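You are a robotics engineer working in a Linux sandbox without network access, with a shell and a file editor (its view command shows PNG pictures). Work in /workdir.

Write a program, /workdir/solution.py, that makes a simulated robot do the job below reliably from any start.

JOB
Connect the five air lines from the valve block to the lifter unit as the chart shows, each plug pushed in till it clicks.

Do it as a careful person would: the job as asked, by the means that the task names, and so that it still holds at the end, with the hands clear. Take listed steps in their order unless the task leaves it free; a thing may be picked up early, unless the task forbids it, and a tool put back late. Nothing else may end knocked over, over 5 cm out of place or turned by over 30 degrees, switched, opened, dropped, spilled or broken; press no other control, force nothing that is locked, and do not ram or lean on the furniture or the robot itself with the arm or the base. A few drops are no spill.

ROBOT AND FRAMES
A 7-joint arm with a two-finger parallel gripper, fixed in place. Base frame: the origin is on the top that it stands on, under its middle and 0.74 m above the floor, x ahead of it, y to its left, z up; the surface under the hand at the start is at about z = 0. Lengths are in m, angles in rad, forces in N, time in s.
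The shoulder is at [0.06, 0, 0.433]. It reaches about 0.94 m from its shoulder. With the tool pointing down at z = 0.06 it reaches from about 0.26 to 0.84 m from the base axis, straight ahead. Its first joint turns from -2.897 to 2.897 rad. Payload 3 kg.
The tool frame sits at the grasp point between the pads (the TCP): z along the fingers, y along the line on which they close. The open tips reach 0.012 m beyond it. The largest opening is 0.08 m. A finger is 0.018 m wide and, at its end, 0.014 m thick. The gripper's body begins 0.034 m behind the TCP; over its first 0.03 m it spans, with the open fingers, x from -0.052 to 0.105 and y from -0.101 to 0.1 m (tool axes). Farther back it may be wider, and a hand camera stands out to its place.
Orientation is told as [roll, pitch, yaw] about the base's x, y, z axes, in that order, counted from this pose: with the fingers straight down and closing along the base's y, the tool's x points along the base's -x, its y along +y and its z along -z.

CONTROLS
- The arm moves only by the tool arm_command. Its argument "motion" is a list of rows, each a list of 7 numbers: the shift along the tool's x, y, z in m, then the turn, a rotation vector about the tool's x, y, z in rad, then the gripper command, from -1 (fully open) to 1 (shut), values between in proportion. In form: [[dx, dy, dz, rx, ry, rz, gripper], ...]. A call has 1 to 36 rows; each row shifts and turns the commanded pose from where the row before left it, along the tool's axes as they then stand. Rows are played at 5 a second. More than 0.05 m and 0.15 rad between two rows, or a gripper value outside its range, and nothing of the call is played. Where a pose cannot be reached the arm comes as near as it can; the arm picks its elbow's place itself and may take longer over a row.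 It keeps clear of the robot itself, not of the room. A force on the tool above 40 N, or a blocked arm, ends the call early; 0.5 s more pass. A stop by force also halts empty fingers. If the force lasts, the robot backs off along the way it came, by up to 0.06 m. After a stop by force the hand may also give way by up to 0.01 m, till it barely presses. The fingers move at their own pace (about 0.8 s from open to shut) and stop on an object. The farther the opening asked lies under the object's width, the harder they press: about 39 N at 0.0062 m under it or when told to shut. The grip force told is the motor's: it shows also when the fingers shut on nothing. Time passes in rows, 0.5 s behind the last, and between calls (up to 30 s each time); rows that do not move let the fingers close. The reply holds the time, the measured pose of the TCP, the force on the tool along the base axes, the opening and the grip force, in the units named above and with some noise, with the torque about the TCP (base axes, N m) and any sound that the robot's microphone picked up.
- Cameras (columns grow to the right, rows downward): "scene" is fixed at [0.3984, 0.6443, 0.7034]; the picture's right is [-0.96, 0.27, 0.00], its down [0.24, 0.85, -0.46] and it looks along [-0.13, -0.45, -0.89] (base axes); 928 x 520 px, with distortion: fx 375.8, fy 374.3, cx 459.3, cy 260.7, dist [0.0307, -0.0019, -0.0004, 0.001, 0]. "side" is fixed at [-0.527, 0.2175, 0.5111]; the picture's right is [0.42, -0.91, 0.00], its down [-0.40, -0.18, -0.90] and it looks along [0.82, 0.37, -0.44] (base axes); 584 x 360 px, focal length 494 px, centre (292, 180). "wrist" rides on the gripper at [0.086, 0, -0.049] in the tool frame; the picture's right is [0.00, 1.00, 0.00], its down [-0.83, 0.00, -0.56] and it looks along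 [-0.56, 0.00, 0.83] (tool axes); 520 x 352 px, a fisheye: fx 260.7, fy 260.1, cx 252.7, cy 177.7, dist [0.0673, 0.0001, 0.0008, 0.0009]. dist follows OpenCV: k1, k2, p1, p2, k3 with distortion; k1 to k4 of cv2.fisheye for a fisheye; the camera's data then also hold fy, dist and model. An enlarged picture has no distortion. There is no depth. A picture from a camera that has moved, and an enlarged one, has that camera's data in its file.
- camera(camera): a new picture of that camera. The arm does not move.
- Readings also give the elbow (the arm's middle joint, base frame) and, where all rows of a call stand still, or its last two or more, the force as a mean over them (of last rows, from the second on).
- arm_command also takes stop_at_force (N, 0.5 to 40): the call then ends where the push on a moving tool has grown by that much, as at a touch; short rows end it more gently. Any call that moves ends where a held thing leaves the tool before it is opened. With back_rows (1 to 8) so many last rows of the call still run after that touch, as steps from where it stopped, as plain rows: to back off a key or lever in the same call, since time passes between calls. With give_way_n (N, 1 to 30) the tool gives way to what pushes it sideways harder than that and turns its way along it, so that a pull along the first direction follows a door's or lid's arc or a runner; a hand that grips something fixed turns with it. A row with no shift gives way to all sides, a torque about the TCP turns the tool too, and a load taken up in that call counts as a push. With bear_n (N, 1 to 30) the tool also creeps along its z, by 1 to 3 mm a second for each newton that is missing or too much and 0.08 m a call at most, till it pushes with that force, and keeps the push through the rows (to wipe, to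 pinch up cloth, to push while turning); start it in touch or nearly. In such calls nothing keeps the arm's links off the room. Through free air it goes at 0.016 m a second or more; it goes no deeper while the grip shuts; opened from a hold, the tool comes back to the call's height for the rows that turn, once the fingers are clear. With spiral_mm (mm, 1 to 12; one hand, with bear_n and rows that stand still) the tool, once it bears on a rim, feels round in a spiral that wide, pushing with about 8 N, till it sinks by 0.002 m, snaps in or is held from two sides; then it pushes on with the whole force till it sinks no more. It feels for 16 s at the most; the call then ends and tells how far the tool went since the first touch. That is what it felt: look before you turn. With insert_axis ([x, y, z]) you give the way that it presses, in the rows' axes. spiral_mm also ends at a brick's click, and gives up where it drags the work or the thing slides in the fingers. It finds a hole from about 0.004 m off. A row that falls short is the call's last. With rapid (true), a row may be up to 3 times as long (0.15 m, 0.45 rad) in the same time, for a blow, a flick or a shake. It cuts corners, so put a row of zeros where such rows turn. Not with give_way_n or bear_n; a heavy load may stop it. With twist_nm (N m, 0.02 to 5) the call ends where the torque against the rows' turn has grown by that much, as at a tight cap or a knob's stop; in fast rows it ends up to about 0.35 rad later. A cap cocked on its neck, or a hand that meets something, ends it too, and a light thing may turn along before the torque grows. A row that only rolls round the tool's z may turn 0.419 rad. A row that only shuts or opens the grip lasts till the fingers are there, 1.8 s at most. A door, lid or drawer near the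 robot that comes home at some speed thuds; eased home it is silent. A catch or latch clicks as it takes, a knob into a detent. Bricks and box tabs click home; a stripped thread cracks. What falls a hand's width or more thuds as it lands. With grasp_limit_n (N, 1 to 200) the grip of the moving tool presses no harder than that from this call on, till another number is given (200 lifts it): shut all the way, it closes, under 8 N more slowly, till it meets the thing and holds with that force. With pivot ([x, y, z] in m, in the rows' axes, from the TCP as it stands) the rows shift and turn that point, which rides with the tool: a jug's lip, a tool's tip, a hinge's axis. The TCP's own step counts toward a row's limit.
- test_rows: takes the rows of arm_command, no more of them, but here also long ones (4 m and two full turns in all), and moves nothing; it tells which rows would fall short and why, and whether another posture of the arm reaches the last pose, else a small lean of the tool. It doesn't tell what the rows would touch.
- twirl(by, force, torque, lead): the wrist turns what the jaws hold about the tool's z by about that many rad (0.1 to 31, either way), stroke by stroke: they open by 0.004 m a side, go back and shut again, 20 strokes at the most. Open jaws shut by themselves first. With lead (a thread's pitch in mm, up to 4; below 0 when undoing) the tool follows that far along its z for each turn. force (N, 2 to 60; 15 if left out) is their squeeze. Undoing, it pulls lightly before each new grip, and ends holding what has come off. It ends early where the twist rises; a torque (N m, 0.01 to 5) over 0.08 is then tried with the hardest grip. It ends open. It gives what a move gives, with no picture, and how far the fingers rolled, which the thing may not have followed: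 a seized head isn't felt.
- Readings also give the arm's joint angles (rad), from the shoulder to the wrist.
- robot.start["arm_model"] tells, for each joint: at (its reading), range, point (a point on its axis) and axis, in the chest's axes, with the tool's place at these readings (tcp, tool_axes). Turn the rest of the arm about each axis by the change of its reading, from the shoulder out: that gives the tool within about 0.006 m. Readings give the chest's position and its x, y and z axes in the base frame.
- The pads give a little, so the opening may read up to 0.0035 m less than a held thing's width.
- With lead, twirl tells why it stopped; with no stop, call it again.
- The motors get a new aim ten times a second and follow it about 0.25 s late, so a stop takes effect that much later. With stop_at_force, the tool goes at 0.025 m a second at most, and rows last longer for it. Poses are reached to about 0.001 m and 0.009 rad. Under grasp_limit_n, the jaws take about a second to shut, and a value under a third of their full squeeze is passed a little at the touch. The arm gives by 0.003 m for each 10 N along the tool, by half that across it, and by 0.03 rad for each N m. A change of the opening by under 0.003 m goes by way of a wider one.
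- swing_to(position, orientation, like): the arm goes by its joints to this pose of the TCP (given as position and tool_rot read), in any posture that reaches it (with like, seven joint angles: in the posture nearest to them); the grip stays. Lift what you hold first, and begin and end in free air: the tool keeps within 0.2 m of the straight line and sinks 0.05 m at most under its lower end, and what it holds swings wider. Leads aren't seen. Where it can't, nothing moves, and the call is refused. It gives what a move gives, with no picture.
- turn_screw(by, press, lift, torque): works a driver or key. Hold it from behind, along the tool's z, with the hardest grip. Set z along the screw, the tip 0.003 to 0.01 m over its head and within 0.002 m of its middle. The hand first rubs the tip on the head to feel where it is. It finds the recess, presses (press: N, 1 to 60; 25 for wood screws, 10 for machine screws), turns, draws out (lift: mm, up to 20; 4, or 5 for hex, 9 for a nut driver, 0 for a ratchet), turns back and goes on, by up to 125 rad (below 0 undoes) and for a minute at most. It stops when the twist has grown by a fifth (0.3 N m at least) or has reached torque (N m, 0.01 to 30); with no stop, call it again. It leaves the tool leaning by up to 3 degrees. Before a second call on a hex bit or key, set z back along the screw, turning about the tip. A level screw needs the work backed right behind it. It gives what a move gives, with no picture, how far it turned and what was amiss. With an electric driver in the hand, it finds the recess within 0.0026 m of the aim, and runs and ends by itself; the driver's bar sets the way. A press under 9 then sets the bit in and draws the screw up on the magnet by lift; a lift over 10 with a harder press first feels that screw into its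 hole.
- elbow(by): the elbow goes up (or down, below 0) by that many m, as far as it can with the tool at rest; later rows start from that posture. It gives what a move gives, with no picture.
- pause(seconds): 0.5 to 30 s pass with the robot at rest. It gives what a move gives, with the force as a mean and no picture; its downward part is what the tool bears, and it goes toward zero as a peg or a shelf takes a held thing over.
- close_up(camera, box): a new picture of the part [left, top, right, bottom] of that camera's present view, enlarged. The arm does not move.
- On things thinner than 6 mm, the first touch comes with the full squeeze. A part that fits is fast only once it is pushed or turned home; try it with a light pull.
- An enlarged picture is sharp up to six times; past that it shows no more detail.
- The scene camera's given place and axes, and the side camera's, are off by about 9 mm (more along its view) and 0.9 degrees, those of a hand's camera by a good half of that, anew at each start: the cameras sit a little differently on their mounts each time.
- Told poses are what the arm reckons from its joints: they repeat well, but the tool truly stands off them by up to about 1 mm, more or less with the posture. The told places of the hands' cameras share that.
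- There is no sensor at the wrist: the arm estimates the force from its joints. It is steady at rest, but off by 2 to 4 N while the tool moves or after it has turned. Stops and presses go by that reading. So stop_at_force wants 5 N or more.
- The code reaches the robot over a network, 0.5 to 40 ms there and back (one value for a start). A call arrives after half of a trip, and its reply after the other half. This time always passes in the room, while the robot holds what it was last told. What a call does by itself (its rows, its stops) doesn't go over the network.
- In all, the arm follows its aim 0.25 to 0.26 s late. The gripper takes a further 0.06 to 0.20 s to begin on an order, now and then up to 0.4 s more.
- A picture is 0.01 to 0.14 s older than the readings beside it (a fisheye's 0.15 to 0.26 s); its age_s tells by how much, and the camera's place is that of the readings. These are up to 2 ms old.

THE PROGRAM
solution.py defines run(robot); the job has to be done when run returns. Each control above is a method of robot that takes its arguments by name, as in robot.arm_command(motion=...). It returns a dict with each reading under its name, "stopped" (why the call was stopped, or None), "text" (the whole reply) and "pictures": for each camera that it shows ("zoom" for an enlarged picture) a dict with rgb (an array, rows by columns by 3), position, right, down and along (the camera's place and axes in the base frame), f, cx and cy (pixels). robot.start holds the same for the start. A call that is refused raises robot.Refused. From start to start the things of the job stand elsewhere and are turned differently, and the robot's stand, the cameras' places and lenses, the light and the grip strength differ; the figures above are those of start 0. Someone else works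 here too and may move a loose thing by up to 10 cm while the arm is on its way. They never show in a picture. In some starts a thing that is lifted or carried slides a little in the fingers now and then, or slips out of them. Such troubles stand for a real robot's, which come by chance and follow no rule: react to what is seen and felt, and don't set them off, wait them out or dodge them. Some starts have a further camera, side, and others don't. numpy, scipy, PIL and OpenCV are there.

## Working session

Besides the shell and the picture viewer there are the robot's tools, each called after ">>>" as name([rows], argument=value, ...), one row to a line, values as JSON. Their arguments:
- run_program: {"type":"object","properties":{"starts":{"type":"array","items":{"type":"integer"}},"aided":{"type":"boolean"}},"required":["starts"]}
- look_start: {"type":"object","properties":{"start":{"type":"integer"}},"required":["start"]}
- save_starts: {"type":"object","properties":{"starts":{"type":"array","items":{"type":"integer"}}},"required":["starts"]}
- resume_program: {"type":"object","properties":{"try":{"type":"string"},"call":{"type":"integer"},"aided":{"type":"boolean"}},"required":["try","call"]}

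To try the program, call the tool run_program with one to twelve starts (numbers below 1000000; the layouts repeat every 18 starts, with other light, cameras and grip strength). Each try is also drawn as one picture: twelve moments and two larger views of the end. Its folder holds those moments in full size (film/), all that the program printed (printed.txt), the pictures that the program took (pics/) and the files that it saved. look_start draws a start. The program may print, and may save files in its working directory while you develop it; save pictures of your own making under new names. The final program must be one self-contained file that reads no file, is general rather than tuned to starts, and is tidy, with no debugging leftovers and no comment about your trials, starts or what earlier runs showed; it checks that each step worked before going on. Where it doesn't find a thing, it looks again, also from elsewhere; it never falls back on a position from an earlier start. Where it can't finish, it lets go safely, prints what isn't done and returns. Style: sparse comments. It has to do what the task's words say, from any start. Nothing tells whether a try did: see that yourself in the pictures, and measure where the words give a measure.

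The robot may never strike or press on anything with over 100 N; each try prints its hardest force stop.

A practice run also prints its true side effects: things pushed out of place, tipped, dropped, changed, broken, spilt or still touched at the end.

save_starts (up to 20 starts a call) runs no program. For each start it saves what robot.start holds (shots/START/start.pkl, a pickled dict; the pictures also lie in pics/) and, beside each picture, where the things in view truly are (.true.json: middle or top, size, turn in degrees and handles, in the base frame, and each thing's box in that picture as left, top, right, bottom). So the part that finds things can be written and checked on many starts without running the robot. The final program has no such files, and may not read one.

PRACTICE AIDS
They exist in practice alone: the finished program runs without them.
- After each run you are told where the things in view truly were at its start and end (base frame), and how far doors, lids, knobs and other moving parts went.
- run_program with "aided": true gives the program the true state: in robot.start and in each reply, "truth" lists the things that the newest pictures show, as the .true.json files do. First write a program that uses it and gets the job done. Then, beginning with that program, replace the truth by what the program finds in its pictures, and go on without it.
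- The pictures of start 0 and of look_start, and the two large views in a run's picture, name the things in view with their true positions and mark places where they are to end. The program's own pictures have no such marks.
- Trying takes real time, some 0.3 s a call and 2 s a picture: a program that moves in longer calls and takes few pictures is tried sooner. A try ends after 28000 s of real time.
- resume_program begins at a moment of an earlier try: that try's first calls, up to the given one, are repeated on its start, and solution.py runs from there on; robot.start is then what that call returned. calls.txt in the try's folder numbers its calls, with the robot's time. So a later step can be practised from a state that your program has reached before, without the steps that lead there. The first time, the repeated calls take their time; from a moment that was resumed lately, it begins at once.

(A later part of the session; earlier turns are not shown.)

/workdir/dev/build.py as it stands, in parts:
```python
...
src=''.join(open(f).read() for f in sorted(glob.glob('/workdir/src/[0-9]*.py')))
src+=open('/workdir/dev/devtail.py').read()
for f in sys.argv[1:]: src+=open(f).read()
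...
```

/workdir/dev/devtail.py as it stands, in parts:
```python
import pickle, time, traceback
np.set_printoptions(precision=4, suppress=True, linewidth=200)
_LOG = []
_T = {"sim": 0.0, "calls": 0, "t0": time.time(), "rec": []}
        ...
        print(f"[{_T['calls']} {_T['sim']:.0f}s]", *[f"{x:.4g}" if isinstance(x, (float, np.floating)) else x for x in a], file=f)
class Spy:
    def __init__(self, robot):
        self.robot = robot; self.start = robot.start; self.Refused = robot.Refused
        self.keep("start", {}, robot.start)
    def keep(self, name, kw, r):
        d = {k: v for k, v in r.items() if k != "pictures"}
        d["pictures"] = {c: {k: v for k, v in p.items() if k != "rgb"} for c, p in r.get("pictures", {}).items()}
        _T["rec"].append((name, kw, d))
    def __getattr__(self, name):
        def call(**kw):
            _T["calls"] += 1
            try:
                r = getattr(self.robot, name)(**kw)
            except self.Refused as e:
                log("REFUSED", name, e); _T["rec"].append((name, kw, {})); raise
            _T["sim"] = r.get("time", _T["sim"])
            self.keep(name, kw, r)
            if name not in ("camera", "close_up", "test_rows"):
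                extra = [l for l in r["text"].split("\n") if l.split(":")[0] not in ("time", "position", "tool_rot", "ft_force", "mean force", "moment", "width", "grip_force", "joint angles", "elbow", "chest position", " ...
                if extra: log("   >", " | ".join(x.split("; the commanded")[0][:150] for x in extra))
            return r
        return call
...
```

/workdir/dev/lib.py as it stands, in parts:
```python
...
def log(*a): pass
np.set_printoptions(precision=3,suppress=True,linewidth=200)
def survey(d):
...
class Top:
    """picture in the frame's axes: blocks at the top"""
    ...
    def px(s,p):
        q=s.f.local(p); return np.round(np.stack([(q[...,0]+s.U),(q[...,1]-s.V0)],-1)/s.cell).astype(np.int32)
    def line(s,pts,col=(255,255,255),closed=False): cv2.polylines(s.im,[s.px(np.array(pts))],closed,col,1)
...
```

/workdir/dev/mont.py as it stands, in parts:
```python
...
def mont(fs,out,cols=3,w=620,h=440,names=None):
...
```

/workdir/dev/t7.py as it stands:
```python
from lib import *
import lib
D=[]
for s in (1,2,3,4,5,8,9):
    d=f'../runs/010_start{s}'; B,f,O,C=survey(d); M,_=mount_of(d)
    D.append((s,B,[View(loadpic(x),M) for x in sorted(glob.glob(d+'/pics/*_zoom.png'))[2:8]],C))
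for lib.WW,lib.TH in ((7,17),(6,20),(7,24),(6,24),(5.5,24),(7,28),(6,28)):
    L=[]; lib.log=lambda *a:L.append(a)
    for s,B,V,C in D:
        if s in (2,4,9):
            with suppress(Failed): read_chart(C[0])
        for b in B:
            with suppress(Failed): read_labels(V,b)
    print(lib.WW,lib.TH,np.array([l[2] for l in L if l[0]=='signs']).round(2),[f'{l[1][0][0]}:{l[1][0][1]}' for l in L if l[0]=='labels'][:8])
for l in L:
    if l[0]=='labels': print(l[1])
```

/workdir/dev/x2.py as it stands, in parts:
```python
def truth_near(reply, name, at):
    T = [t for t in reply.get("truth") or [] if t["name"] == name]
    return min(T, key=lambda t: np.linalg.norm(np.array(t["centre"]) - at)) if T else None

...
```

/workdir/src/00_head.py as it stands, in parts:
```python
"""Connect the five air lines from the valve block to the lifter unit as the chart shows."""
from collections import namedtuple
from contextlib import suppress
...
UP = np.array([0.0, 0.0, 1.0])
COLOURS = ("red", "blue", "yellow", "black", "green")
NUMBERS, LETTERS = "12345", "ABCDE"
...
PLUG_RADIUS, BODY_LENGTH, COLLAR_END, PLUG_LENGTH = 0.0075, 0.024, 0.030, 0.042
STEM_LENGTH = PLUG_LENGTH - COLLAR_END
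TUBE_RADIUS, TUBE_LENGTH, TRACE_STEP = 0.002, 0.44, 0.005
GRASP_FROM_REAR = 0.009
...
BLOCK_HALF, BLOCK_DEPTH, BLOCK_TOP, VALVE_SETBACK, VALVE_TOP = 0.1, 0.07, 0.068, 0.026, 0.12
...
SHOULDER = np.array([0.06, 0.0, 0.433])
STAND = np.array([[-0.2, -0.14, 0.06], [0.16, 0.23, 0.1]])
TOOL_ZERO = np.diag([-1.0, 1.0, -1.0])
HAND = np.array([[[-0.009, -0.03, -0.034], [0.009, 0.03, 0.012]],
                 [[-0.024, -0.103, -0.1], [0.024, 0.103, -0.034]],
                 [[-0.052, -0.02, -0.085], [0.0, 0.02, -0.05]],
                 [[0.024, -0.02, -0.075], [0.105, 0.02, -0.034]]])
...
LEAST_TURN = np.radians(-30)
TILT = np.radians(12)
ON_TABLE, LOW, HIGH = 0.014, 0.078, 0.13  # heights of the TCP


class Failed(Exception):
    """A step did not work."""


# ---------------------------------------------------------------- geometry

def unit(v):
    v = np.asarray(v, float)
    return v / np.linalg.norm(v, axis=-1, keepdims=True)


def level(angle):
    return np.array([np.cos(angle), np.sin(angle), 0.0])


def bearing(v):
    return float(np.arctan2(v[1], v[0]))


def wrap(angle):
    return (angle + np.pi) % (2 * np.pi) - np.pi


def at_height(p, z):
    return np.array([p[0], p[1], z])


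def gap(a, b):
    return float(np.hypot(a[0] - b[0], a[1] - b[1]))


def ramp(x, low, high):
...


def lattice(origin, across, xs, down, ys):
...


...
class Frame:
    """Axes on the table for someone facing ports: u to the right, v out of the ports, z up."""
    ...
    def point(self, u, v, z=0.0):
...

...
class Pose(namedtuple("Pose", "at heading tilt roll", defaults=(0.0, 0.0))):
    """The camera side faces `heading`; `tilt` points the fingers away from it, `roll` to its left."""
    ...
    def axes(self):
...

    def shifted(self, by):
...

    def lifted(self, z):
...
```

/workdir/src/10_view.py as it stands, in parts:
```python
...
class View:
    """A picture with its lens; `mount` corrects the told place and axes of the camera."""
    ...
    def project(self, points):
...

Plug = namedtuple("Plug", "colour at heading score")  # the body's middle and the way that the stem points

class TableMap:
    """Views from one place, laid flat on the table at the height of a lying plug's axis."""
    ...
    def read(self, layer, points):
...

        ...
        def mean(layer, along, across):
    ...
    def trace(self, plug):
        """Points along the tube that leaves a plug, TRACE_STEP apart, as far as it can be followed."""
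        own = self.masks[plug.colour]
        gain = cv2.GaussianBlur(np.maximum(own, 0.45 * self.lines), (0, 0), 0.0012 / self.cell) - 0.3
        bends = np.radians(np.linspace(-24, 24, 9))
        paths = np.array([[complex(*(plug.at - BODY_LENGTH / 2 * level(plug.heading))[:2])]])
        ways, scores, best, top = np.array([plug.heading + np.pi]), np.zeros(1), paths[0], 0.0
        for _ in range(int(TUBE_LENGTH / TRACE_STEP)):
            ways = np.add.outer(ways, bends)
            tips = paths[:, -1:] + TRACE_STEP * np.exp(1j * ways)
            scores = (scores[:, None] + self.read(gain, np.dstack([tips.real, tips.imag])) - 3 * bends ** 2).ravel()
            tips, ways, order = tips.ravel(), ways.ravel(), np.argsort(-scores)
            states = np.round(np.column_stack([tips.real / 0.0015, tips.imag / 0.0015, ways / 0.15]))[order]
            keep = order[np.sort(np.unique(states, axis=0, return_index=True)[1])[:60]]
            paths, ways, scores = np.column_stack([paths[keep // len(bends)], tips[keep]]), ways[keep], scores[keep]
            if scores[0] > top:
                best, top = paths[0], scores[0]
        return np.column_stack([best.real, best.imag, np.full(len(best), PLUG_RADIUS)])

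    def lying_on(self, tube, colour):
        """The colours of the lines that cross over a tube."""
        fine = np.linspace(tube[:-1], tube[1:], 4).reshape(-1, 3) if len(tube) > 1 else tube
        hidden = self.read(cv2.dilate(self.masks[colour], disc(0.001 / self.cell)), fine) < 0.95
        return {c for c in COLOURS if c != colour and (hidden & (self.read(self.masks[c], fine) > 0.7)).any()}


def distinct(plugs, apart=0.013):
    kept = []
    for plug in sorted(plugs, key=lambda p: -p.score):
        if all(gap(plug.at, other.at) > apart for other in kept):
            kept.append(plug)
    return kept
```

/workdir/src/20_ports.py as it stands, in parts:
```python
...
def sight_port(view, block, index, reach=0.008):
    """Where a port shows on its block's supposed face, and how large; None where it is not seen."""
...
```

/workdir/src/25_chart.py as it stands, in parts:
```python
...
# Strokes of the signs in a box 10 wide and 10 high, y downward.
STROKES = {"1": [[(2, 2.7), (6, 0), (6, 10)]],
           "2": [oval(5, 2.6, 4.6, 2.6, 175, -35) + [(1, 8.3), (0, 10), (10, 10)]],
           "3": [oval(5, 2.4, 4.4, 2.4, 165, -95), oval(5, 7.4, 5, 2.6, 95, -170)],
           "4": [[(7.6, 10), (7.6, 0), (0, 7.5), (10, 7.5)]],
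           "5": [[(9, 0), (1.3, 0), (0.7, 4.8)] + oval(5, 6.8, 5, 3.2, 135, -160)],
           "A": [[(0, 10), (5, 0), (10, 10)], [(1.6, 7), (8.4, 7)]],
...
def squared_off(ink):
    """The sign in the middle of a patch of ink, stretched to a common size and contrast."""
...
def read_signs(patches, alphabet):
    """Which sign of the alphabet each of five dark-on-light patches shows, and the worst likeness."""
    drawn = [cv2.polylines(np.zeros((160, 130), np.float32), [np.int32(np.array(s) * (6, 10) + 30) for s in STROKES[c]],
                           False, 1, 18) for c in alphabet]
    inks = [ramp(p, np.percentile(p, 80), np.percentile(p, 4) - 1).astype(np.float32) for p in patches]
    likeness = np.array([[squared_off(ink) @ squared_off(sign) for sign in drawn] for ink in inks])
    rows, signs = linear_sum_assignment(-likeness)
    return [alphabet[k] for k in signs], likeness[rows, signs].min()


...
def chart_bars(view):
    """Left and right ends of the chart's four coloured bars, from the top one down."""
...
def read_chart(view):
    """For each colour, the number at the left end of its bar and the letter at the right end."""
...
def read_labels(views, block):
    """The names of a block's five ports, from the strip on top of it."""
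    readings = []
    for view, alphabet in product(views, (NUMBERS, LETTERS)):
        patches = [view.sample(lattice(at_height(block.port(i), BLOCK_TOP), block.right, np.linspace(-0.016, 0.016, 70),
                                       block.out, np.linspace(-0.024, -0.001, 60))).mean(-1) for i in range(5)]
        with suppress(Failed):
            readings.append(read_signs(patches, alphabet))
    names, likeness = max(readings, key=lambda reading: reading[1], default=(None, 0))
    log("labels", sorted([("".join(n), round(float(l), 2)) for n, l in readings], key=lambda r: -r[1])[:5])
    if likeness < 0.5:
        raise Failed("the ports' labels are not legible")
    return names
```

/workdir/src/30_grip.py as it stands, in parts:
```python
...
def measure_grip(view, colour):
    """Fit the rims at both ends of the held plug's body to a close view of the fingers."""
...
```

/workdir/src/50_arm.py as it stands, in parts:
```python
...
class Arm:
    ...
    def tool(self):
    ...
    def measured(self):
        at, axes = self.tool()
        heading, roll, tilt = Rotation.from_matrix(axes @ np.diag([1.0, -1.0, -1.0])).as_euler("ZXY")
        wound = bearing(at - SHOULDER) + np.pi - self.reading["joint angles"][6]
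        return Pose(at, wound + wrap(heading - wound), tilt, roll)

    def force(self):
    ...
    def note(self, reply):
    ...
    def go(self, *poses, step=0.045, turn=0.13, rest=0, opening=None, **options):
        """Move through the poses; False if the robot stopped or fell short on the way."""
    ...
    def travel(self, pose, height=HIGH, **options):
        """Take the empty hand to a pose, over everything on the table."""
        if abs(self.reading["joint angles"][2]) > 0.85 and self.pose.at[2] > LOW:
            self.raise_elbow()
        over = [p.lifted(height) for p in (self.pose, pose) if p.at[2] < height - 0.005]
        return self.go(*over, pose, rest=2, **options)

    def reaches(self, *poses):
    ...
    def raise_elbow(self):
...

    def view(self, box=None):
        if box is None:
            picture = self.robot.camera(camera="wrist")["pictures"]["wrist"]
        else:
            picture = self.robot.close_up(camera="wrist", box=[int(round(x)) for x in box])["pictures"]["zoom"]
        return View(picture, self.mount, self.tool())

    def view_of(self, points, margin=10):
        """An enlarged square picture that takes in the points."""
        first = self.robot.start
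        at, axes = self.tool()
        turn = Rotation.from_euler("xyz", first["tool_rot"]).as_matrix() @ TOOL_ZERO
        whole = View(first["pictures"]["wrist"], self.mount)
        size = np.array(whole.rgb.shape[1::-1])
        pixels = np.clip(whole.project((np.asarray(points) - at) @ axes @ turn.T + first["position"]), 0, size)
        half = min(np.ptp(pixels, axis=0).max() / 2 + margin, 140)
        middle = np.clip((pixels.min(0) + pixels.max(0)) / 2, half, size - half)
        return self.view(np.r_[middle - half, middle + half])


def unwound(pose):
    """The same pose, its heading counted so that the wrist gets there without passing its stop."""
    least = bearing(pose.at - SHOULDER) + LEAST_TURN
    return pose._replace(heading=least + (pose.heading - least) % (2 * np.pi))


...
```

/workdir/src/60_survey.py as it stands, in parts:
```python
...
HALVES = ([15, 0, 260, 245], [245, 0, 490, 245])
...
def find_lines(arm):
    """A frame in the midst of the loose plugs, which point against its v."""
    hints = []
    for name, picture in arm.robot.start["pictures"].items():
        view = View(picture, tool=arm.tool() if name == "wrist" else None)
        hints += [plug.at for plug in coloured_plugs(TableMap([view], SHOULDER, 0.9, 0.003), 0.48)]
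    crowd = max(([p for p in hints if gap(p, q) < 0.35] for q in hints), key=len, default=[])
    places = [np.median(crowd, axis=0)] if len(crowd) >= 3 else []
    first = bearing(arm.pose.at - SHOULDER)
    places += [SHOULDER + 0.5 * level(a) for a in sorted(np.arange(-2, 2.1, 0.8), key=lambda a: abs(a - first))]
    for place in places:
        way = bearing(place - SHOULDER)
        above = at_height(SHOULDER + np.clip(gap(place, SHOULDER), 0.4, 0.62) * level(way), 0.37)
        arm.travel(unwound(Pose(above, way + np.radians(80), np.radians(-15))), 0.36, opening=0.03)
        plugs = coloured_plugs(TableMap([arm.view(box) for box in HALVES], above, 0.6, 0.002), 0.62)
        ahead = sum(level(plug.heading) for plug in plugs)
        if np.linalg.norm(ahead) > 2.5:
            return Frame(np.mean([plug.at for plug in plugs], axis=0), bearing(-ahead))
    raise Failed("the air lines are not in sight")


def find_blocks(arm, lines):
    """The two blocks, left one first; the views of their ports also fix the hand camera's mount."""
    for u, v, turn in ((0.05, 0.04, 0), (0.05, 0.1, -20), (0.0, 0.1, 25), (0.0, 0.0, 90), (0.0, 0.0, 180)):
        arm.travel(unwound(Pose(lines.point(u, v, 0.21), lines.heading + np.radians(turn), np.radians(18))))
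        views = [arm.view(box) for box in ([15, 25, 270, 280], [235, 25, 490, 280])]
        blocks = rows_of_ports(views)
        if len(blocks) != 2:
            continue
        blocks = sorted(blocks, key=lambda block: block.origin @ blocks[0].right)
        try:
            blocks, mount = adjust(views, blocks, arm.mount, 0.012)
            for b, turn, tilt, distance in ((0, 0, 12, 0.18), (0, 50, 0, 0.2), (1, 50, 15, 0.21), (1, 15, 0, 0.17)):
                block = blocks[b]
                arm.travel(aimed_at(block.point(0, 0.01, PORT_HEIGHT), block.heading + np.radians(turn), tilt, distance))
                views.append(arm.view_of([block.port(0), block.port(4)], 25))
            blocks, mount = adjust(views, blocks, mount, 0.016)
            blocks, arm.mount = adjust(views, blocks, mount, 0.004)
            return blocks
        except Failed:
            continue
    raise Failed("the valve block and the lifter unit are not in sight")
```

View /workdir/v/m.png

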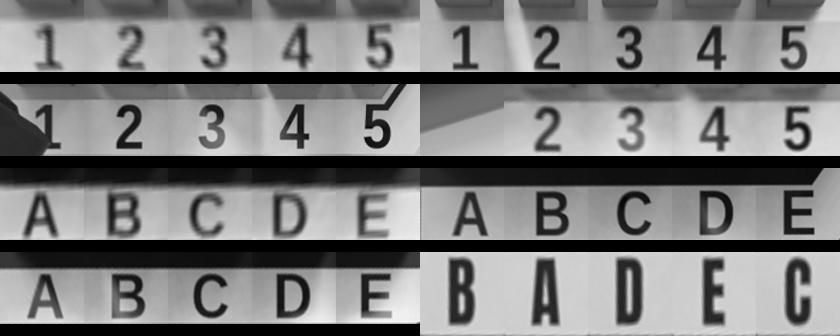

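```bash
cd /workdir && python - <<'E'
s=open('/workdir/src/25_chart.py').read()
s=s.replace('"1": [[(2, 2.7), (6, 0), (6, 10)]],','"1": [[(2, 2.7), (6, 0), (6, 10)]],\n           "1 with a foot": [[(1, 2.2), (5, 0), (5, 10)], [(0, 10), (10, 10)]],')
old=s[s.index("    drawn = ["):s.index("    rows, signs = linear")]
new='''    inks = [squared_off(ramp(p, np.percentile(p, 80), np.percentile(p, 4) - 1).astype(np.float32)) for p in patches]
    likeness = np.full((len(patches), len(alphabet)), -1.0)
    for name in (name for name in STROKES if name[0] in alphabet):
        strokes = [np.int32(np.array(stroke) * (6, 10) + 30) for stroke in STROKES[name]]
        drawn = squared_off(cv2.polylines(np.zeros((160, 130), np.float32), strokes, False, 1, 18))
        column = alphabet.index(name[0])
        likeness[:, column] = np.maximum(likeness[:, column], np.array(inks) @ drawn)
'''
s=s.replace(old,new).replace("np.linspace(-0.024, -0.001, 60)","np.linspace(-0.0195, 0.0, 60)")
open('/workdir/src/25_chart.py','w').write(s)

s=open('/workdir/src/10_view.py').read()
old=s[s.index("    def lying_on"):s.index("def distinct")]
new='''    def cover(self, plug, colour):
        """How much of a plug's tube (m) a line of that colour hides."""
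        fine = np.linspace(plug.tube, np.roll(plug.tube, 1, axis=0), 4, endpoint=False)[:, 1:].reshape(-1, 3)
        if not len(fine):
            return 0.0
        hidden = self.read(self.masks[colour], fine) * (1 - self.read(self.masks[plug.colour], fine))
        return float(hidden.sum()) * TRACE_STEP / 4

    def others(self, colour):
        return np.max([self.masks[c] for c in COLOURS if c != colour], axis=0) * (1 - self.masks[colour])

    def room(self, layer):
        """For each place, how far (m) the nearest thing in a layer is."""
        solid = cv2.GaussianBlur(layer, (0, 0), 0.001 / self.cell) > 0.5
        return np.minimum(cv2.distanceTransform((~solid).astype(np.uint8), cv2.DIST_L2, 3) * self.cell, 1)

    def area(self, layer, at, heading, along, across):
        """The area (mm²) that a layer fills within these bounds along and across a heading."""
        xs, ys = (np.arange(low, high, 0.001) + 0.0005 for low, high in (along, across))
        return float(self.read(layer, lattice(at, level(heading), xs, level(heading + np.pi / 2), ys)).sum())


'''
s=s.replace(old,new)
s=s.replace('''Plug = namedtuple("Plug", "colour at heading score")  # the body's middle and the way that the stem points''','''# A loose plug: its body's middle, the way that its stem points, and points along its tube.
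Plug = namedtuple("Plug", "colour at heading score tube", defaults=(None,))''').replace("int(TUBE_LENGTH / TRACE_STEP)","round(TUBE_LENGTH / TRACE_STEP)")
open('/workdir/src/10_view.py','w').write(s)
s=open('/workdir/src/00_head.py').read()
s=s.replace("0.002, 0.44, 0.005","0.002, 0.395, 0.005").replace("0.014, 0.078, 0.13 ","0.014, 0.078, 0.14 ")
open('/workdir/src/00_head.py','w').write(s)

s=open('/workdir/src/50_arm.py').read()
s=s[:s.index("def unwound")]
s=s.replace('''        if abs(self.reading["joint angles"][2]) > 0.85 and self.pose.at[2] > LOW:
            self.raise_elbow()
''','''        if abs(self.reading["joint angles"][2]) > 0.9 and self.pose.at[2] > LOW:
            self.raise_elbow()
        pose = within_reach(pose)
''')
s=s.replace('''    def view(self''','''    def unfold(self, pose):
        """Swing to a pose high above the table, in a posture with the elbow up."""
        turn = Rotation.from_matrix(pose.axes @ TOOL_ZERO).as_euler("xyz")
        like = [bearing(pose.at - SHOULDER), 0.3, 0.0, 2.0, 0.0, 0.7, np.pi - wrist_turn(pose)]
        with suppress(self.robot.Refused):
            self.note(self.robot.swing_to(position=pose.at.tolist(), orientation=turn.tolist(), like=like))
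            self.pose = self.measured()

    def view(self''')
open('/workdir/src/50_arm.py','w').write(s)

s=open('/workdir/src/60_survey.py').read()
s=s.replace('''        arm.travel(unwound(Pose(above, way + np.radians(80), np.radians(-15))), 0.36, opening=0.03)
''','''        pose = unwound(Pose(above, way + np.radians(80), np.radians(-15)))
        if abs(arm.reading["joint angles"][2]) > 0.9:
            arm.go(arm.pose.lifted(0.4))
            arm.unfold(pose.lifted(0.4))
        arm.travel(pose, 0.36, opening=0.03)
''')
s=s.replace('''    """The two blocks, left one first; the views of their ports also fix the hand camera's mount."""''','''    """The two blocks, left one first, and their ports' names. This also fixes the hand camera's mount."""''')
s=s.replace('''            return blocks
        except''','''            names = [read_labels(views, block) for block in blocks]
            if sorted(names[0] + names[1]) == list(NUMBERS + LETTERS):
                return blocks, names
        except''')
s+='''def find_chart(arm, frame):
    for u, v, turn, tilt in ((0.02, 0.03, 10, 22), (0.02, -0.05, 10, 18), (-0.12, 0.0, 20, 22), (0.12, 0.0, 0, 22)):
        arm.travel(unwound(Pose(frame.point(u, v, 0.34), frame.heading + np.radians(turn), np.radians(tilt))))
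        with suppress(Failed):
            ends = np.concatenate(list(chart_bars(arm.view()).values()))
            return read_chart(arm.enlarged(ends, 0.22 * np.ptp(ends, axis=0).max()))
    raise Failed("the chart cannot be read")


'''
open('/workdir/src/60_survey.py','w').write(s)
s=open('/workdir/src/50_arm.py').read()
old=s[s.index("    def view_of"):]
new='''    def enlarged(self, pixels, margin):
        """An enlarged square picture that takes in these pixels of the hand camera."""
        size = np.array(self.robot.start["pictures"]["wrist"]["rgb"].shape[1::-1])
        pixels = np.clip(pixels, 0, size)
        half = min(np.ptp(pixels, axis=0).max() / 2 + margin, 140)
        middle = np.clip((pixels.min(0) + pixels.max(0)) / 2, half, size - half)
        return self.view(np.r_[middle - half, middle + half])

    def view_of(self, points, margin=10):
        first, (at, axes) = self.robot.start, self.tool()
        turn = Rotation.from_euler("xyz", first["tool_rot"]).as_matrix() @ TOOL_ZERO
        as_at_first = (np.asarray(points) - at) @ axes @ turn.T + first["position"]
        return self.enlarged(View(first["pictures"]["wrist"], self.mount).project(as_at_first), margin)


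'''
s=s.replace(old,new)
open('/workdir/src/50_arm.py','w').write(s)
E
cat > src/40_plan.py <<'E'
# ---------------------------------------------------------------- planning

def wrist_turn(pose):
    return pose.heading - bearing(pose.at - SHOULDER)


def unwound(pose):
    """The same pose, its heading counted so that the wrist gets there without passing its stop."""
    return pose._replace(heading=pose.heading - 2 * np.pi * np.floor((wrist_turn(pose) - LEAST_TURN) / (2 * np.pi)))


def spare_reach(pose):
    along = pose.axes[:, 2]
    flange = pose.at - 0.207 * along - SHOULDER
    return 0.719 - np.linalg.norm(flange - 0.088 * unit(flange - along * (flange @ along)))


def within_reach(pose):
    while spare_reach(pose) < 0.012:
        pose = pose.shifted(-0.005 * level(bearing(pose.at - SHOULDER)))
    return pose


def strain(pose):
    """What it costs the arm to take a pose: 0 if easy, over 10 if hardly possible."""
    turn = np.degrees(wrist_turn(pose))
    return (max(0, 50 - turn, turn - 402) / 15) ** 2 + (max(0, 0.012 - spare_reach(pose)) / 0.004) ** 2


def on_table(pose, opening):
    """The pose lowered until the finger tips graze the table."""
    return pose.lifted(0.0122 * np.cos(pose.tilt) + 0.009 * abs(np.sin(pose.tilt))
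                       + (FINGER + opening / 2) * abs(np.sin(pose.roll)))


Port = namedtuple("Port", "name block index side")
Drag = namedtuple("Drag", "cost at pose shift")


class Bench:
    """The blocks, where each line belongs on them, and which plugs are in."""

    HAND_POINTS = np.concatenate([np.stack(np.meshgrid(*np.linspace(*box, 9).T), -1).reshape(-1, 3) for box in HAND])

    def __init__(self, blocks, names, chart):
        self.blocks, self.frame = blocks, between(*blocks)
        ports = {name: Port(name, blocks[side], index, side) for side in (0, 1) for index, name in enumerate(names[side])}
        self.ports = {colour: sorted((ports[n] for n in ends), key=lambda p: p.side) for colour, ends in chart.items()}
        self.seated = set()
        self.edge = None

    def open_ports(self, colour):
        return [port for port in self.ports[colour] if port not in self.seated]

    def connected(self):
        return [colour for colour in COLOURS if not self.open_ports(colour)]

    def clearance(self, pose, but=None):
        """How far the hand stays from the blocks, the seated plugs and the robot's stand."""
        points = self.HAND_POINTS @ pose.axes.T + pose.at
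        boxes = [(points, *STAND)]
        for block in self.blocks:
            local = block.local(points)
            boxes += [(local, (-BLOCK_HALF, -1, -1), (BLOCK_HALF, v, z))
                      for v, z in ((0, BLOCK_TOP), (-VALVE_SETBACK, VALVE_TOP))]
            boxes += [(local - block.local(block.port(port.index)), (-0.009, 0, -1), (0.009, 0.036, 0.009))
                      for port in self.seated if port.block is block and port != but]
        return min(np.maximum(np.subtract(low, p), p - high).max(-1).min() for p, low, high in boxes)

    def arc(self, colour):
        """About where a connected line's tube runs, as (u, v)."""
        a, b = (self.frame.local(port.block.port(port.index))[0] for port in self.ports[colour])
        angles = np.linspace(0, np.pi, 60)
        bulge = max(2 * TUBE_LENGTH / np.pi - (b - a) / 2, 0.02)
        return np.column_stack([(a + b) / 2 + (b - a) / 2 * np.cos(angles), COLLAR_END + bulge * np.sin(angles)])

    def depth(self, colours, point):
        """How far a point lies within the arcs of these lines; negative outside all of them."""
        outlines = [np.float32(np.vstack([arc, arc[[-1, 0]] - (0, 0.2)])) for arc in map(self.arc, colours)]
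        u, v, _ = self.frame.local(point)
        return max((cv2.pointPolygonTest(outline, (u, v), True) for outline in outlines), default=-1.0)

    def find_edge(self, table):
        """How far the table reaches in front of the blocks."""
        vs = np.arange(0.1, 0.42, 0.004)
        rows = np.median(table.read(table.rgb, lattice(self.frame.origin, self.frame.right, np.linspace(-0.3, 0.3, 80),
                                                       self.frame.out, vs)), axis=1)
        tints = np.log(rows + 10)
        tints -= 0.7 * tints.mean(-1, keepdims=True)
        change = np.linalg.norm(tints[3:] - tints[:-3], axis=-1)
        self.edge = vs[change.argmax()] if change.max() > 0.04 else vs[-1]
        log("edge", self.edge, change.max())


def between(left, right):
    return Frame((left.origin + right.origin) / 2, bearing(left.out + right.out))


def best_order(bench, table, loose):
    """The order for the remaining lines in which the fewest of them lie in another's way."""
    todo = [colour for colour in COLOURS if bench.open_ports(colour) and loose[colour]]
    depths, sweeps = {}, {}
    for first, later in permutations(todo, 2):
        depths[first, later] = [bench.depth([first], plug.at) + ARC_MARGIN for plug in loose[later]]
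        swept = np.vstack([bench.arc(first)] + [bench.frame.local(plug.tube)[:, :2] for plug in loose[first]])
        hull = cv2.convexHull(np.float32(swept))
        inside = [cv2.pointPolygonTest(hull, tuple(p[:2]), False) > 0 for p in bench.frame.local(loose[later][0].tube)]
        under = table.cover(loose[first][0], later) - table.cover(loose[later][0], first)
        begun = len(bench.open_ports(later)) < len(bench.open_ports(first))
        sweeps[first, later] = 2 * np.mean(inside) + 1.5 * ramp(under, 0.001, 0.004) + 50 * begun
    far = {c: ramp(max(gap(plug.at, SHOULDER) for plug in loose[c]), 0.58, 0.68) for c in todo}

    def cost(order):
        total = sum(sweeps[pair] for pair in combinations(order, 2))
        for k, later in enumerate(order[1:], 1):
            deepest = np.max([depths[first, later] for first in order[:k]], axis=0)
            total += (1 + far[later]) * (0.6 * np.sum(deepest > 0) + 10 * max(deepest.max(), 0))
        return total

    return min(permutations(todo), key=cost)


def plug_for(port, plugs):
    """Of a line's loose plugs, the one that gets to the port without a loop in the tube."""
    def leftward_turning(plug):
        steps = np.diff(plug.tube, axis=0)
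        return np.sum(wrap(np.diff(np.arctan2(steps[:, 1], steps[:, 0]))))

    return sorted(plugs, key=leftward_turning)[0 if port.side else -1]


def turn_to(port, plug):
    """How far a plug has to be turned to face its port, the way round that does not loop the tube."""
    usual = np.radians(45 if port.side else -45)
    return usual + wrap(port.block.heading - np.pi - plug.heading - usual)


def plug_grasps(bench, plug, port):
    """Ways to take a plug from behind and bring it to its port, easiest first: cost, pose, opening, end pose."""
    grasps = []
    at = plug.at + (GRASP_FROM_REAR - BODY_LENGTH / 2) * level(plug.heading)
    for winding in (0, 2 * np.pi):
        square = unwound(Pose(at, plug.heading + np.pi, TILT)).heading + winding
        end = Pose(port.block.port(port.index) + 0.02 * port.block.out, square + turn_to(port, plug), TILT)
        for skew, roll in product((0, 10, -10, 20, -20), (0, 4, -4, 8, -8)):
            opening = OPENING + 0.0004 * abs(skew)
            pose = on_table(Pose(at, square + np.radians(skew), TILT, np.radians(roll)), opening)
            cost = (skew / 10) ** 2 + (roll / 3) ** 2 + strain(pose) + strain(end) + winding / 6
            if cost < 16 and bench.clearance(pose) > 0.003:
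                grasps.append((cost, pose, opening, end))
    return sorted(grasps, key=lambda grasp: grasp[0])


def tube_drags(bench, table, plug, mate, arcs):
    """Ways to pull a line by its tube so that the plug ends free and outside the arcs, best first."""
    room = table.room(table.others(plug.colour))
    anchors = [port.block.port(port.index) for port in bench.ports[plug.colour] if port in bench.seated]

    def crowding(a, b, wanted):
        return float(np.mean(ramp(table.read(room, np.linspace(a, b, 12)), wanted, 0)))

    def after_pull(end, length, at, shift):
        """Where a plug ends that hangs on this length of tube."""
        trailing = at + shift + unit(end.at - at - shift) * min(gap(end.at, at), gap(end.at, at + shift))
        stiff, slack = ramp(length, 0.1, 0.04), ramp(length, 0.19, 0.27)
        return slack * end.at + (1 - slack) * (stiff * (end.at + shift) + (1 - stiff) * trailing)

    def place_cost(before, place):
        v = bench.frame.local(place)[1]
        return (120 * max(0, bench.depth(arcs, place) + ARC_MARGIN + 0.015) + 300 * max(0, v + 0.06 - bench.edge)
                + 60 * max(0, 0.08 - v) + 100 * max(0, gap(place, SHOULDER) - 0.75)
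                + 3 * crowding(place, place, 0.03) + 2 * crowding(before, place, 0.012))

    drags = []
    for k in range(6, min(len(plug.tube) - 2, 43), 3):
        at, length = plug.tube[k], k * TRACE_STEP
        way = bearing(plug.tube[k + 2] - plug.tube[k - 2])
        poses = [on_table(unwound(Pose(at, way + flip, np.radians(tilt))), 0)
                 for flip, tilt in product((0, np.pi), (0, 10, -10))]
        poses = [pose for pose in poses if strain(pose) < 6 and bench.clearance(pose) > 0.004]
        base = 12 * crowding(at, at, 0.016) + 200 * max(0, bench.depth(bench.connected(), at) + 0.02)
        for angle, far in product(np.radians(np.arange(-90, 91, 15)), np.arange(0.03, 0.19, 0.02)):
            shift = far * level(bearing(at - plug.at) + angle)
            if not poses or (abs(angle) > 0.8 and length > 0.05):
                continue
            if any(gap(at + shift, anchor) > TUBE_LENGTH - length - 0.015 for anchor in anchors):
                continue
            cost = (base + 8 * far + abs(angle) + 2 * crowding(at, at + shift, 0.015)
                    + 200 * max(0, bench.depth(bench.connected(), at + shift) + 0.02)
                    + place_cost(plug.at, after_pull(plug, length, at, shift)))
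            if mate:
                cost += 0.6 * place_cost(mate.at, after_pull(mate, TUBE_LENGTH - length, at, shift))
            drags.append((cost, at, poses, shift))
    found = []
    for cost, at, poses, shift in sorted(drags, key=lambda drag: drag[0])[:250]:
        effort, pose = min(((strain(p) + strain(p.shifted(shift)) + 3 * abs(p.tilt) + 0.15 * wrist_turn(p), p)
                            for p in poses), key=lambda option: option[0])
        if effort < 8 and bench.clearance(pose.shifted(shift)) > 0.004:
            found.append(Drag(cost + effort, at, pose, shift))
    return sorted(found, key=lambda drag: drag.cost)


E
cat > src/70_job.py <<'E'
# ---------------------------------------------------------------- the job

class Job:
    def __init__(self, robot):
        self.arm = Arm(robot)
        self.bench = self.table = None
        self.drags, self.failures = Counter(), Counter()

    def survey(self):
        blocks, names = find_blocks(self.arm, find_lines(self.arm))
        self.bench = Bench(blocks, names, find_chart(self.arm, between(*blocks)))

    def overview(self):
        """The loose plugs of each colour, with their tubes."""
        arm, bench, frame = self.arm, self.bench, self.bench.frame
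        arm.travel(unwound(Pose(frame.point(0, 0.2, 0.32), frame.heading + np.radians(2), np.radians(-9))))
        self.table = TableMap([arm.view(box) for box in HALVES], frame.point(0, 0.2), 0.5, 0.0013, bench.blocks)
        if bench.edge is None:
            bench.find_edge(self.table)
        loose = {}
        for colour in COLOURS:
            wanted = len(bench.open_ports(colour))
            plugs = [p for p in self.table.plugs(colour) if not self.is_seated(p)] if wanted else []
            loose[colour] = [plug._replace(tube=self.table.trace(plug)) for plug in plugs[:wanted]]
            for p in plugs: log("  plug", p.colour, frame.local(p.at)[:2], np.degrees(wrap(p.heading + np.pi - frame.heading)), p.score)
        return loose

    def is_seated(self, plug):
        eye = self.table.eye
        bodies = [port.block.port(port.index) + 0.018 * port.block.out for port in self.bench.seated]
        return any(np.linalg.norm(np.cross(body - eye, unit(plug.at - eye))) < 0.013 for body in bodies)

    def look_down_on(self, point, heading):
        """A fine map round a point, from straight above it."""
        pose = Pose(at_height(point, HIGH + 0.005), heading, np.radians(-15))
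        turn = wrist_turn(pose)
        pose = pose._replace(heading=heading + np.clip(turn, np.radians(45), np.radians(395)) - turn)
        if not self.arm.travel(pose.shifted(-0.067 * level(pose.heading)), opening=OPENING):
            raise Failed("the hand does not get above it")
        view = self.arm.view_of([point + 0.06 * level(angle) for angle in range(6)])
        return TableMap([view], point, 0.09, 0.0008, self.bench.blocks)

    def take(self, pose, opening, widths):
        """Lower the open fingers to the table and shut them on something of such a width."""
        arm = self.arm
        if not (arm.go(pose.lifted(0.11), pose.lifted(0.034), step=0.03, opening=opening)
                and arm.go(pose, step=0.005, stop_at_force=14)):
            raise Failed("the fingers do not get down to the table")
        arm.go(pose, opening=0.0, rest=2)
        log("took", arm.reading["width"], arm.tool()[0][2] - pose.at[2], arm.force(), arm.reading["joint angles"])
        if not widths[0] < arm.reading["width"] < widths[1]:
            raise Failed("the fingers did not shut on it")

    def let_go(self):
        arm = self.arm
        if arm.opening < 0.01:
            arm.go(arm.pose, opening=arm.reading["width"] + 0.012, rest=2)
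        if arm.pose.at[2] < LOW:
            arm.go(arm.pose.lifted(LOW + 0.012), step=0.02)

    def drag(self, plug, mate, arcs):
        """Pull a line by its tube so that the plug lies free."""
        arm = self.arm
        self.drags[plug.colour] += 1
        drags = tube_drags(self.bench, self.table, plug, mate, arcs)
        drag = next((d for d in drags[:8] if arm.reaches(d.pose.lifted(HIGH), d.pose, d.pose.shifted(d.shift))), None)
        if drag is None:
            raise Failed("its tube cannot be reached")
        log("drag", drag.cost, self.bench.frame.local(drag.at), drag.shift @ self.bench.frame.axes, np.degrees(wrist_turn(drag.pose)), drag.pose.tilt, gap(drag.at, plug.at))
        near = self.look_down_on(drag.at, drag.pose.heading)
        across = np.arange(-0.012, 0.0121, 0.0005)
        side = level(drag.pose.heading + np.pi / 2)
        profile = near.read(cv2.blur(near.masks[plug.colour], (5, 5)), drag.at + np.outer(across, side))
        if profile.max() < 0.5:
            raise Failed("its tube has moved")
        pose = drag.pose.shifted(across[np.argmax(profile - 15 * abs(across))] * side)
        self.take(pose, 0.016, (0.0005, 0.006))
        if not arm.go(pose.shifted(0.005 * UP), pose.shifted(drag.shift + 0.005 * UP), step=0.015):
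            raise Failed("its tube is caught")
        self.let_go()

    def pick(self, plug, port):
        """Take a plug from behind; returns the hand's heading in front of the port."""
        arm = self.arm
        grasps = plug_grasps(self.bench, plug, port)
        if not grasps:
            raise Blocked("its plug cannot be reached")
        near = self.look_down_on(plug.at, grasps[0][1].heading)
        seen = min(near.plugs(plug.colour, 0.45), key=lambda p: gap(p.at, plug.at), default=None)
        if seen is None or gap(seen.at, plug.at) > 0.03:
            raise Failed("its plug has moved")
        log("near", seen.score, (seen.at - plug.at) @ self.bench.frame.axes, np.degrees(wrap(seen.heading - plug.heading)), plug_error(seen))
        grasps = plug_grasps(self.bench, seen, port)[:6]
        grasp = next((g for g in grasps if arm.reaches(g[1].lifted(0.11), g[1], g[1].lifted(LOW), g[3].lifted(LOW), g[3])),
                     None)
        if grasp is None:
            raise Blocked("its plug cannot be reached")
        cost, pose, opening, end = grasp
        others = near.others(plug.colour)

        def clutter(wide):
            trapped = near.area(others, pose.at, pose.heading, (-0.012, 0.012), (-wide / 2 - 0.001, wide / 2 + 0.001))
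            return trapped

        opening = min((opening, opening - 0.004, opening - 0.008), key=lambda wide: clutter(wide) - 1000 * wide)
        log("grasp", cost, np.degrees([wrist_turn(pose), wrist_turn(end), pose.roll]), opening, "clutter", clutter(opening))
        if clutter(opening) > 25 and self.drags[plug.colour] < 4:
            raise Blocked("another line lies against its plug")
        self.take(pose, opening, (0.0115, 0.0155))
        return end.heading

    def carry(self, port, heading, trailing):
        """Bring the held plug before its port, a little below it so that the camera sees both."""
        arm, block = self.arm, port.block
        u, v, _ = block.local(arm.pose.at)
        goal = USUAL_GRIP.pose(block.port(port.index) + (PLUG_LENGTH + 0.018) * block.out - 0.007 * UP, heading)
        u_port = block.local(goal.at)[0]
        lane = max(v, 0.2) if trailing and gap(trailing.at, goal.at) > 0.3 else 0.11
        way = [arm.pose.lifted(0.04), arm.pose._replace(at=block.point(u, max(v, 0.1), LOW))]
        if abs(u - u_port) > 0.25 and lane > 0.15:
            way.append(Pose(block.point(0.6 * u + 0.4 * u_port, lane, LOW), (arm.pose.heading + heading) / 2, TILT))
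        way += [goal._replace(at=block.point(u_port, lane, LOW)), goal.lifted(LOW)]
        if not arm.go(way[0], *map(within_reach, way[1:]), goal, step=0.03, rest=2):
            raise Failed("it was stopped on the way to its port")

    def insert(self, colour, port, heading):
        arm, block = self.arm, port.block
        view = arm.view([180, 190, 340, 350])
        grip = measure_grip(view, colour)
        seen = sight_port(view, block, port.index, 0.005)
        log("grip", (grip.rear - USUAL_GRIP.rear) @ USUAL_GRIP.axes.T * 1000, np.degrees(grip.tilt - TILT), grip.fit, grip_error(grip, colour, arm), "port", seen and ((seen[0] - block.port(port.index)) @ block.axes * 1000, round(seen[1], 3)))
        mouth = seen[0] if seen else block.port(port.index)
        home = grip.pose(mouth + COLLAR_END * block.out, heading)
        if grip.fit < 0.4 or abs(grip.tilt - TILT) > 0.2 or self.bench.clearance(home) < 0.001:
            raise Failed("it sits badly in the fingers")
        arm.go(home.shifted((STEM_LENGTH + 0.01) * block.out), home.shifted((STEM_LENGTH + 0.004) * block.out), step=0.012)
        arm.heard = ""
        arm.go(arm.pose, rest=2, bear_n=20, spiral_mm=4, insert_axis=(-block.out @ arm.pose.axes).tolist())
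        log("pushed", arm.heard, (arm.pose.at - home.at) @ block.axes * 1000, arm.force() @ block.axes)
        if "snap" not in arm.heard:
            raise Failed("it did not click")
        seat = arm.pose
        arm.go(seat.shifted(0.002 * block.out), rest=2)
        log("pulled", (arm.tool()[0] - seat.at) @ block.axes * 1000, arm.force() @ block.axes)
        arm.go(seat.shifted(0.001 * block.out))
        self.bench.seated.add(port)
        self.let_go()

    def put_down(self):
        arm, frame = self.arm, self.bench.frame
        if arm.opening < 0.01 and arm.reading["width"] > 0.008 and arm.pose.at[2] > 0.025:
            u, v, z = frame.local(arm.pose.at)
            back = arm.pose._replace(at=frame.point(u, max(v, 0.055), z))
            spot = on_table(Pose(frame.point(0.7 * u, 0.17), arm.pose.heading, TILT), 0).shifted(0.005 * UP)
            arm.go(back, back.lifted(LOW), spot.lifted(LOW), spot, step=0.02)
        self.let_go()

    def step(self):
        bench = self.bench
        loose = self.overview()
        order = best_order(bench, self.table, {c: loose[c] if self.failures[c] < 4 else [] for c in COLOURS})
        log("===== order", order)
        if not order:
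            return False
        colour = order[0]
        try:
            for k, other in enumerate(order[1:], 1):
                plugs = sorted(loose[other], key=lambda p: -bench.depth([colour], p.at))
                if bench.depth([colour], plugs[0].at) > -ARC_MARGIN and self.drags[other] < 4:
                    colour = other
                    log("clear", other)
                    self.drag(plugs[0], plugs[1] if len(plugs) > 1 else None, bench.connected() + list(order[:k]))
                    return True
            pairs = [(plug_for(port, loose[colour]), port) for port in bench.open_ports(colour)]
            plug, port = max(pairs, key=lambda pair: (pair[1].block.port(pair[1].index) - pair[0].at)
                             @ bench.frame.right * (2 * pair[1].side - 1) + 0.2 * pair[1].side)
            mate = next((p for p in loose[colour] if p is not plug), None)
            log("connect", colour, port.name)
            try:
                if bench.depth(bench.connected(), plug.at) > 0 and self.drags[colour] < 4:
                    raise Blocked("its plug lies within a connected line")
                heading = self.pick(plug, port)
            except Blocked as why:
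                log("BLOCKED", why)
                self.drag(plug, mate, bench.connected())
                return True
            self.carry(port, heading, mate)
            self.insert(colour, port, heading)
        except Failed as why:
            log("FAILED", colour, why)
            self.failures[colour] += 1
            self.put_down()
        return True


def run(robot):
    job = Job(robot)
    job.survey()
    for _ in range(30):
        if len(job.bench.seated) == 10 or not job.step():
            break
    job.overview()
    print(len(job.bench.seated), dict(job.drags), dict(job.failures))
E
python - <<'E'
s=open('/workdir/src/00_head.py').read()
s=s.replace("from collections import namedtuple","from collections import Counter, namedtuple")
s=s.replace("TILT = np.radians(12)\n","TILT = np.radians(12)\nFINGER, OPENING = 0.014, 0.029\nARC_MARGIN = 0.03\n")
s=s.replace('''    """A step did not work."""
''','''    """A step did not work."""


class Blocked(Failed):
    """A plug cannot be taken where it lies."""
''')
s=s.replace("[[[-0.009, -0.03, -0.034], [0.009, 0.03, 0.012]]","[[[-0.009, -0.027, -0.034], [0.009, 0.027, 0.012]]")
open('/workdir/src/00_head.py','w').write(s)
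s=open('/workdir/dev/devtail.py').read()
s=s.replace("class Spy:",'''def truth_near(name, at):
    T = [t for r in _T["rec"][-1:] for t in r[2].get("truth") or [] if t["name"] == name]
    return min(T, key=lambda t: np.linalg.norm(np.array(t["centre"]) - at)) if T else None
def plug_error(p):
    t = truth_near(p.colour + " plug", p.at)
    return "" if not t else f"err {(Frame(p.at, p.heading).local(np.array(t['centre']) - 0.009 * level(p.heading)) * 1000).round(1)} {np.degrees(wrap(2 * (np.radians(t['yaw'] + 90) - p.heading)) / 2):.1f} {t['tilt']}"
def grip_error(g, colour, arm):
    at, ax = arm.tool(); t = truth_near(colour + " plug", at)
    return "" if not t else f"err {(USUAL_GRIP.axes @ (g.rear + 0.021 * g.axes[0] - (t['centre'] - at) @ ax) * 1000).round(1)} {np.degrees(np.arccos(-(ax @ g.axes[0])[2])) - t['tilt']:.1f}"
class Spy:''').replace("precision=4","precision=3")
open('/workdir/dev/devtail.py','w').write(s)
E
python dev/build.py; cd dev; sed -i 's/for lib.WW,lib.TH in .*/for lib.WW,lib.TH in ((6,18),):/' t7.py; python t7.py | head -1; cat > t8.py <<'E'
from lib import *
import lib
CH={'red': ('1', 'B'), 'blue': ('2', 'A'), 'yellow': ('3', 'D'), 'black': ('4', 'E'), 'green': ('5', 'C')}
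ims=[];N=[]; lib.log=lambda *a: print(*a,end=' ')
for s in (1,3,4,8,9):
    d=f'../runs/010_start{s}'; B,f,O,C=survey(d); t=time.time()
    bench=Bench(B,[list(NUMBERS),list(LETTERS)],CH)
    m=TableMap(O,f.point(0,0.2),0.5,0.0013,B); bench.find_edge(m)
    loose={c:[p._replace(tube=m.trace(p)) for p in m.plugs(c)[:2]] for c in COLOURS}
    order=best_order(bench,m,loose); print(s,order,round(time.time()-t,1))
    T=Top(m,f,0.0018)
    for k,c in enumerate(order[1:],1):
        P=sorted(loose[c],key=lambda p:-bench.depth(order[:k],p.at))
        if bench.depth(order[:k],P[0].at)>-ARC_MARGIN:
            t=time.time(); D=tube_drags(bench,m,P[0],P[1],order[:k])
            print('  ',c,[round(bench.depth(order[:k],p.at),3) for p in P],len(D),D and (round(D[0].cost,1),D[0].shift@f.axes,round(np.degrees(wrist_turn(D[0].pose))),round(D[0].pose.tilt,2)),round(time.time()-t,1))
            if D: T.line([D[0].at,D[0].at+D[0].shift]); cv2.circle(T.im,tuple(T.px(D[0].at)),4,(255,255,255))
    ims.append(T.im);N.append(str(s)+' '+' '.join(c[:3] for c in order))
mont(ims,'../v/m.png',3,466,266,N)
E
python t8.py | sed 's/np.float64//g'
```

```text
6 18 [0.72 0.63 0.77 0.58 0.73 0.61] ['12345:0.85', 'ABCDE:0.9', '12345:0.87', 'ABCDE:0.9', '12345:0.87', 'ABCDE:0.79', '12345:0.87', 'ABCDE:0.9']
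edge 0.3320000000000002 0.16006865 1 ('black', 'green', 'yellow', 'red', 'blue') 0.8
   red [0.075, 0.016] 250 ((1.6), array([0.036, 0.146, 0.   ]), 158, (0.0)) 0.7
   blue [0.023, -0.037] 250 ((2.4), array([0.083, 0.1  , 0.   ]), 125, (0.0)) 0.7
edge 0.3280000000000002 0.17066851 3 ('green', 'yellow', 'red', 'black', 'blue') 0.9
   red [0.057, 0.001] 246 ((1.4), array([-0.004,  0.13 ,  0.   ]), 147, (0.0)) 0.7
   black [0.016, -0.03] 250 ((0.9), array([0.008, 0.07 , 0.   ]), 124, (0.0)) 0.7
edge 0.3240000000000002 0.17744918 4 ('red', 'black', 'yellow', 'green', 'blue') 0.9
   black [-0.003, -0.049] 250 ((0.9), array([0.002, 0.07 , 0.   ]), 126, (0.0)) 0.6
   green [0.009, -0.026] 172 ((4.6), array([0.014, 0.069, 0.   ]), 202, (0.0)) 0.5
edge 0.3320000000000002 0.16511934 8 ('black', 'green', 'yellow', 'red', 'blue') 0.9
   red [0.045, 0.01] 179 ((2.1), array([0.035, 0.125, 0.   ]), 159, (0.0)) 0.6
edge 0.3240000000000002 0.15852116 9 ('green', 'yellow', 'black', 'red', 'blue') 0.8
   black [0.043, 0.001] 244 ((2.7), array([0.013, 0.109, 0.   ]), 95, (0.0)) 0.7
   red [-0.016, -0.072] 236 ((2.7), array([-0.012,  0.049,  0.   ]), 66, (0.0)) 0.7
   blue [-0.017, -0.077] 250 ((2.2), array([-0.055,  0.071,  0.   ]), 180, (0.0)) 0.7
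```

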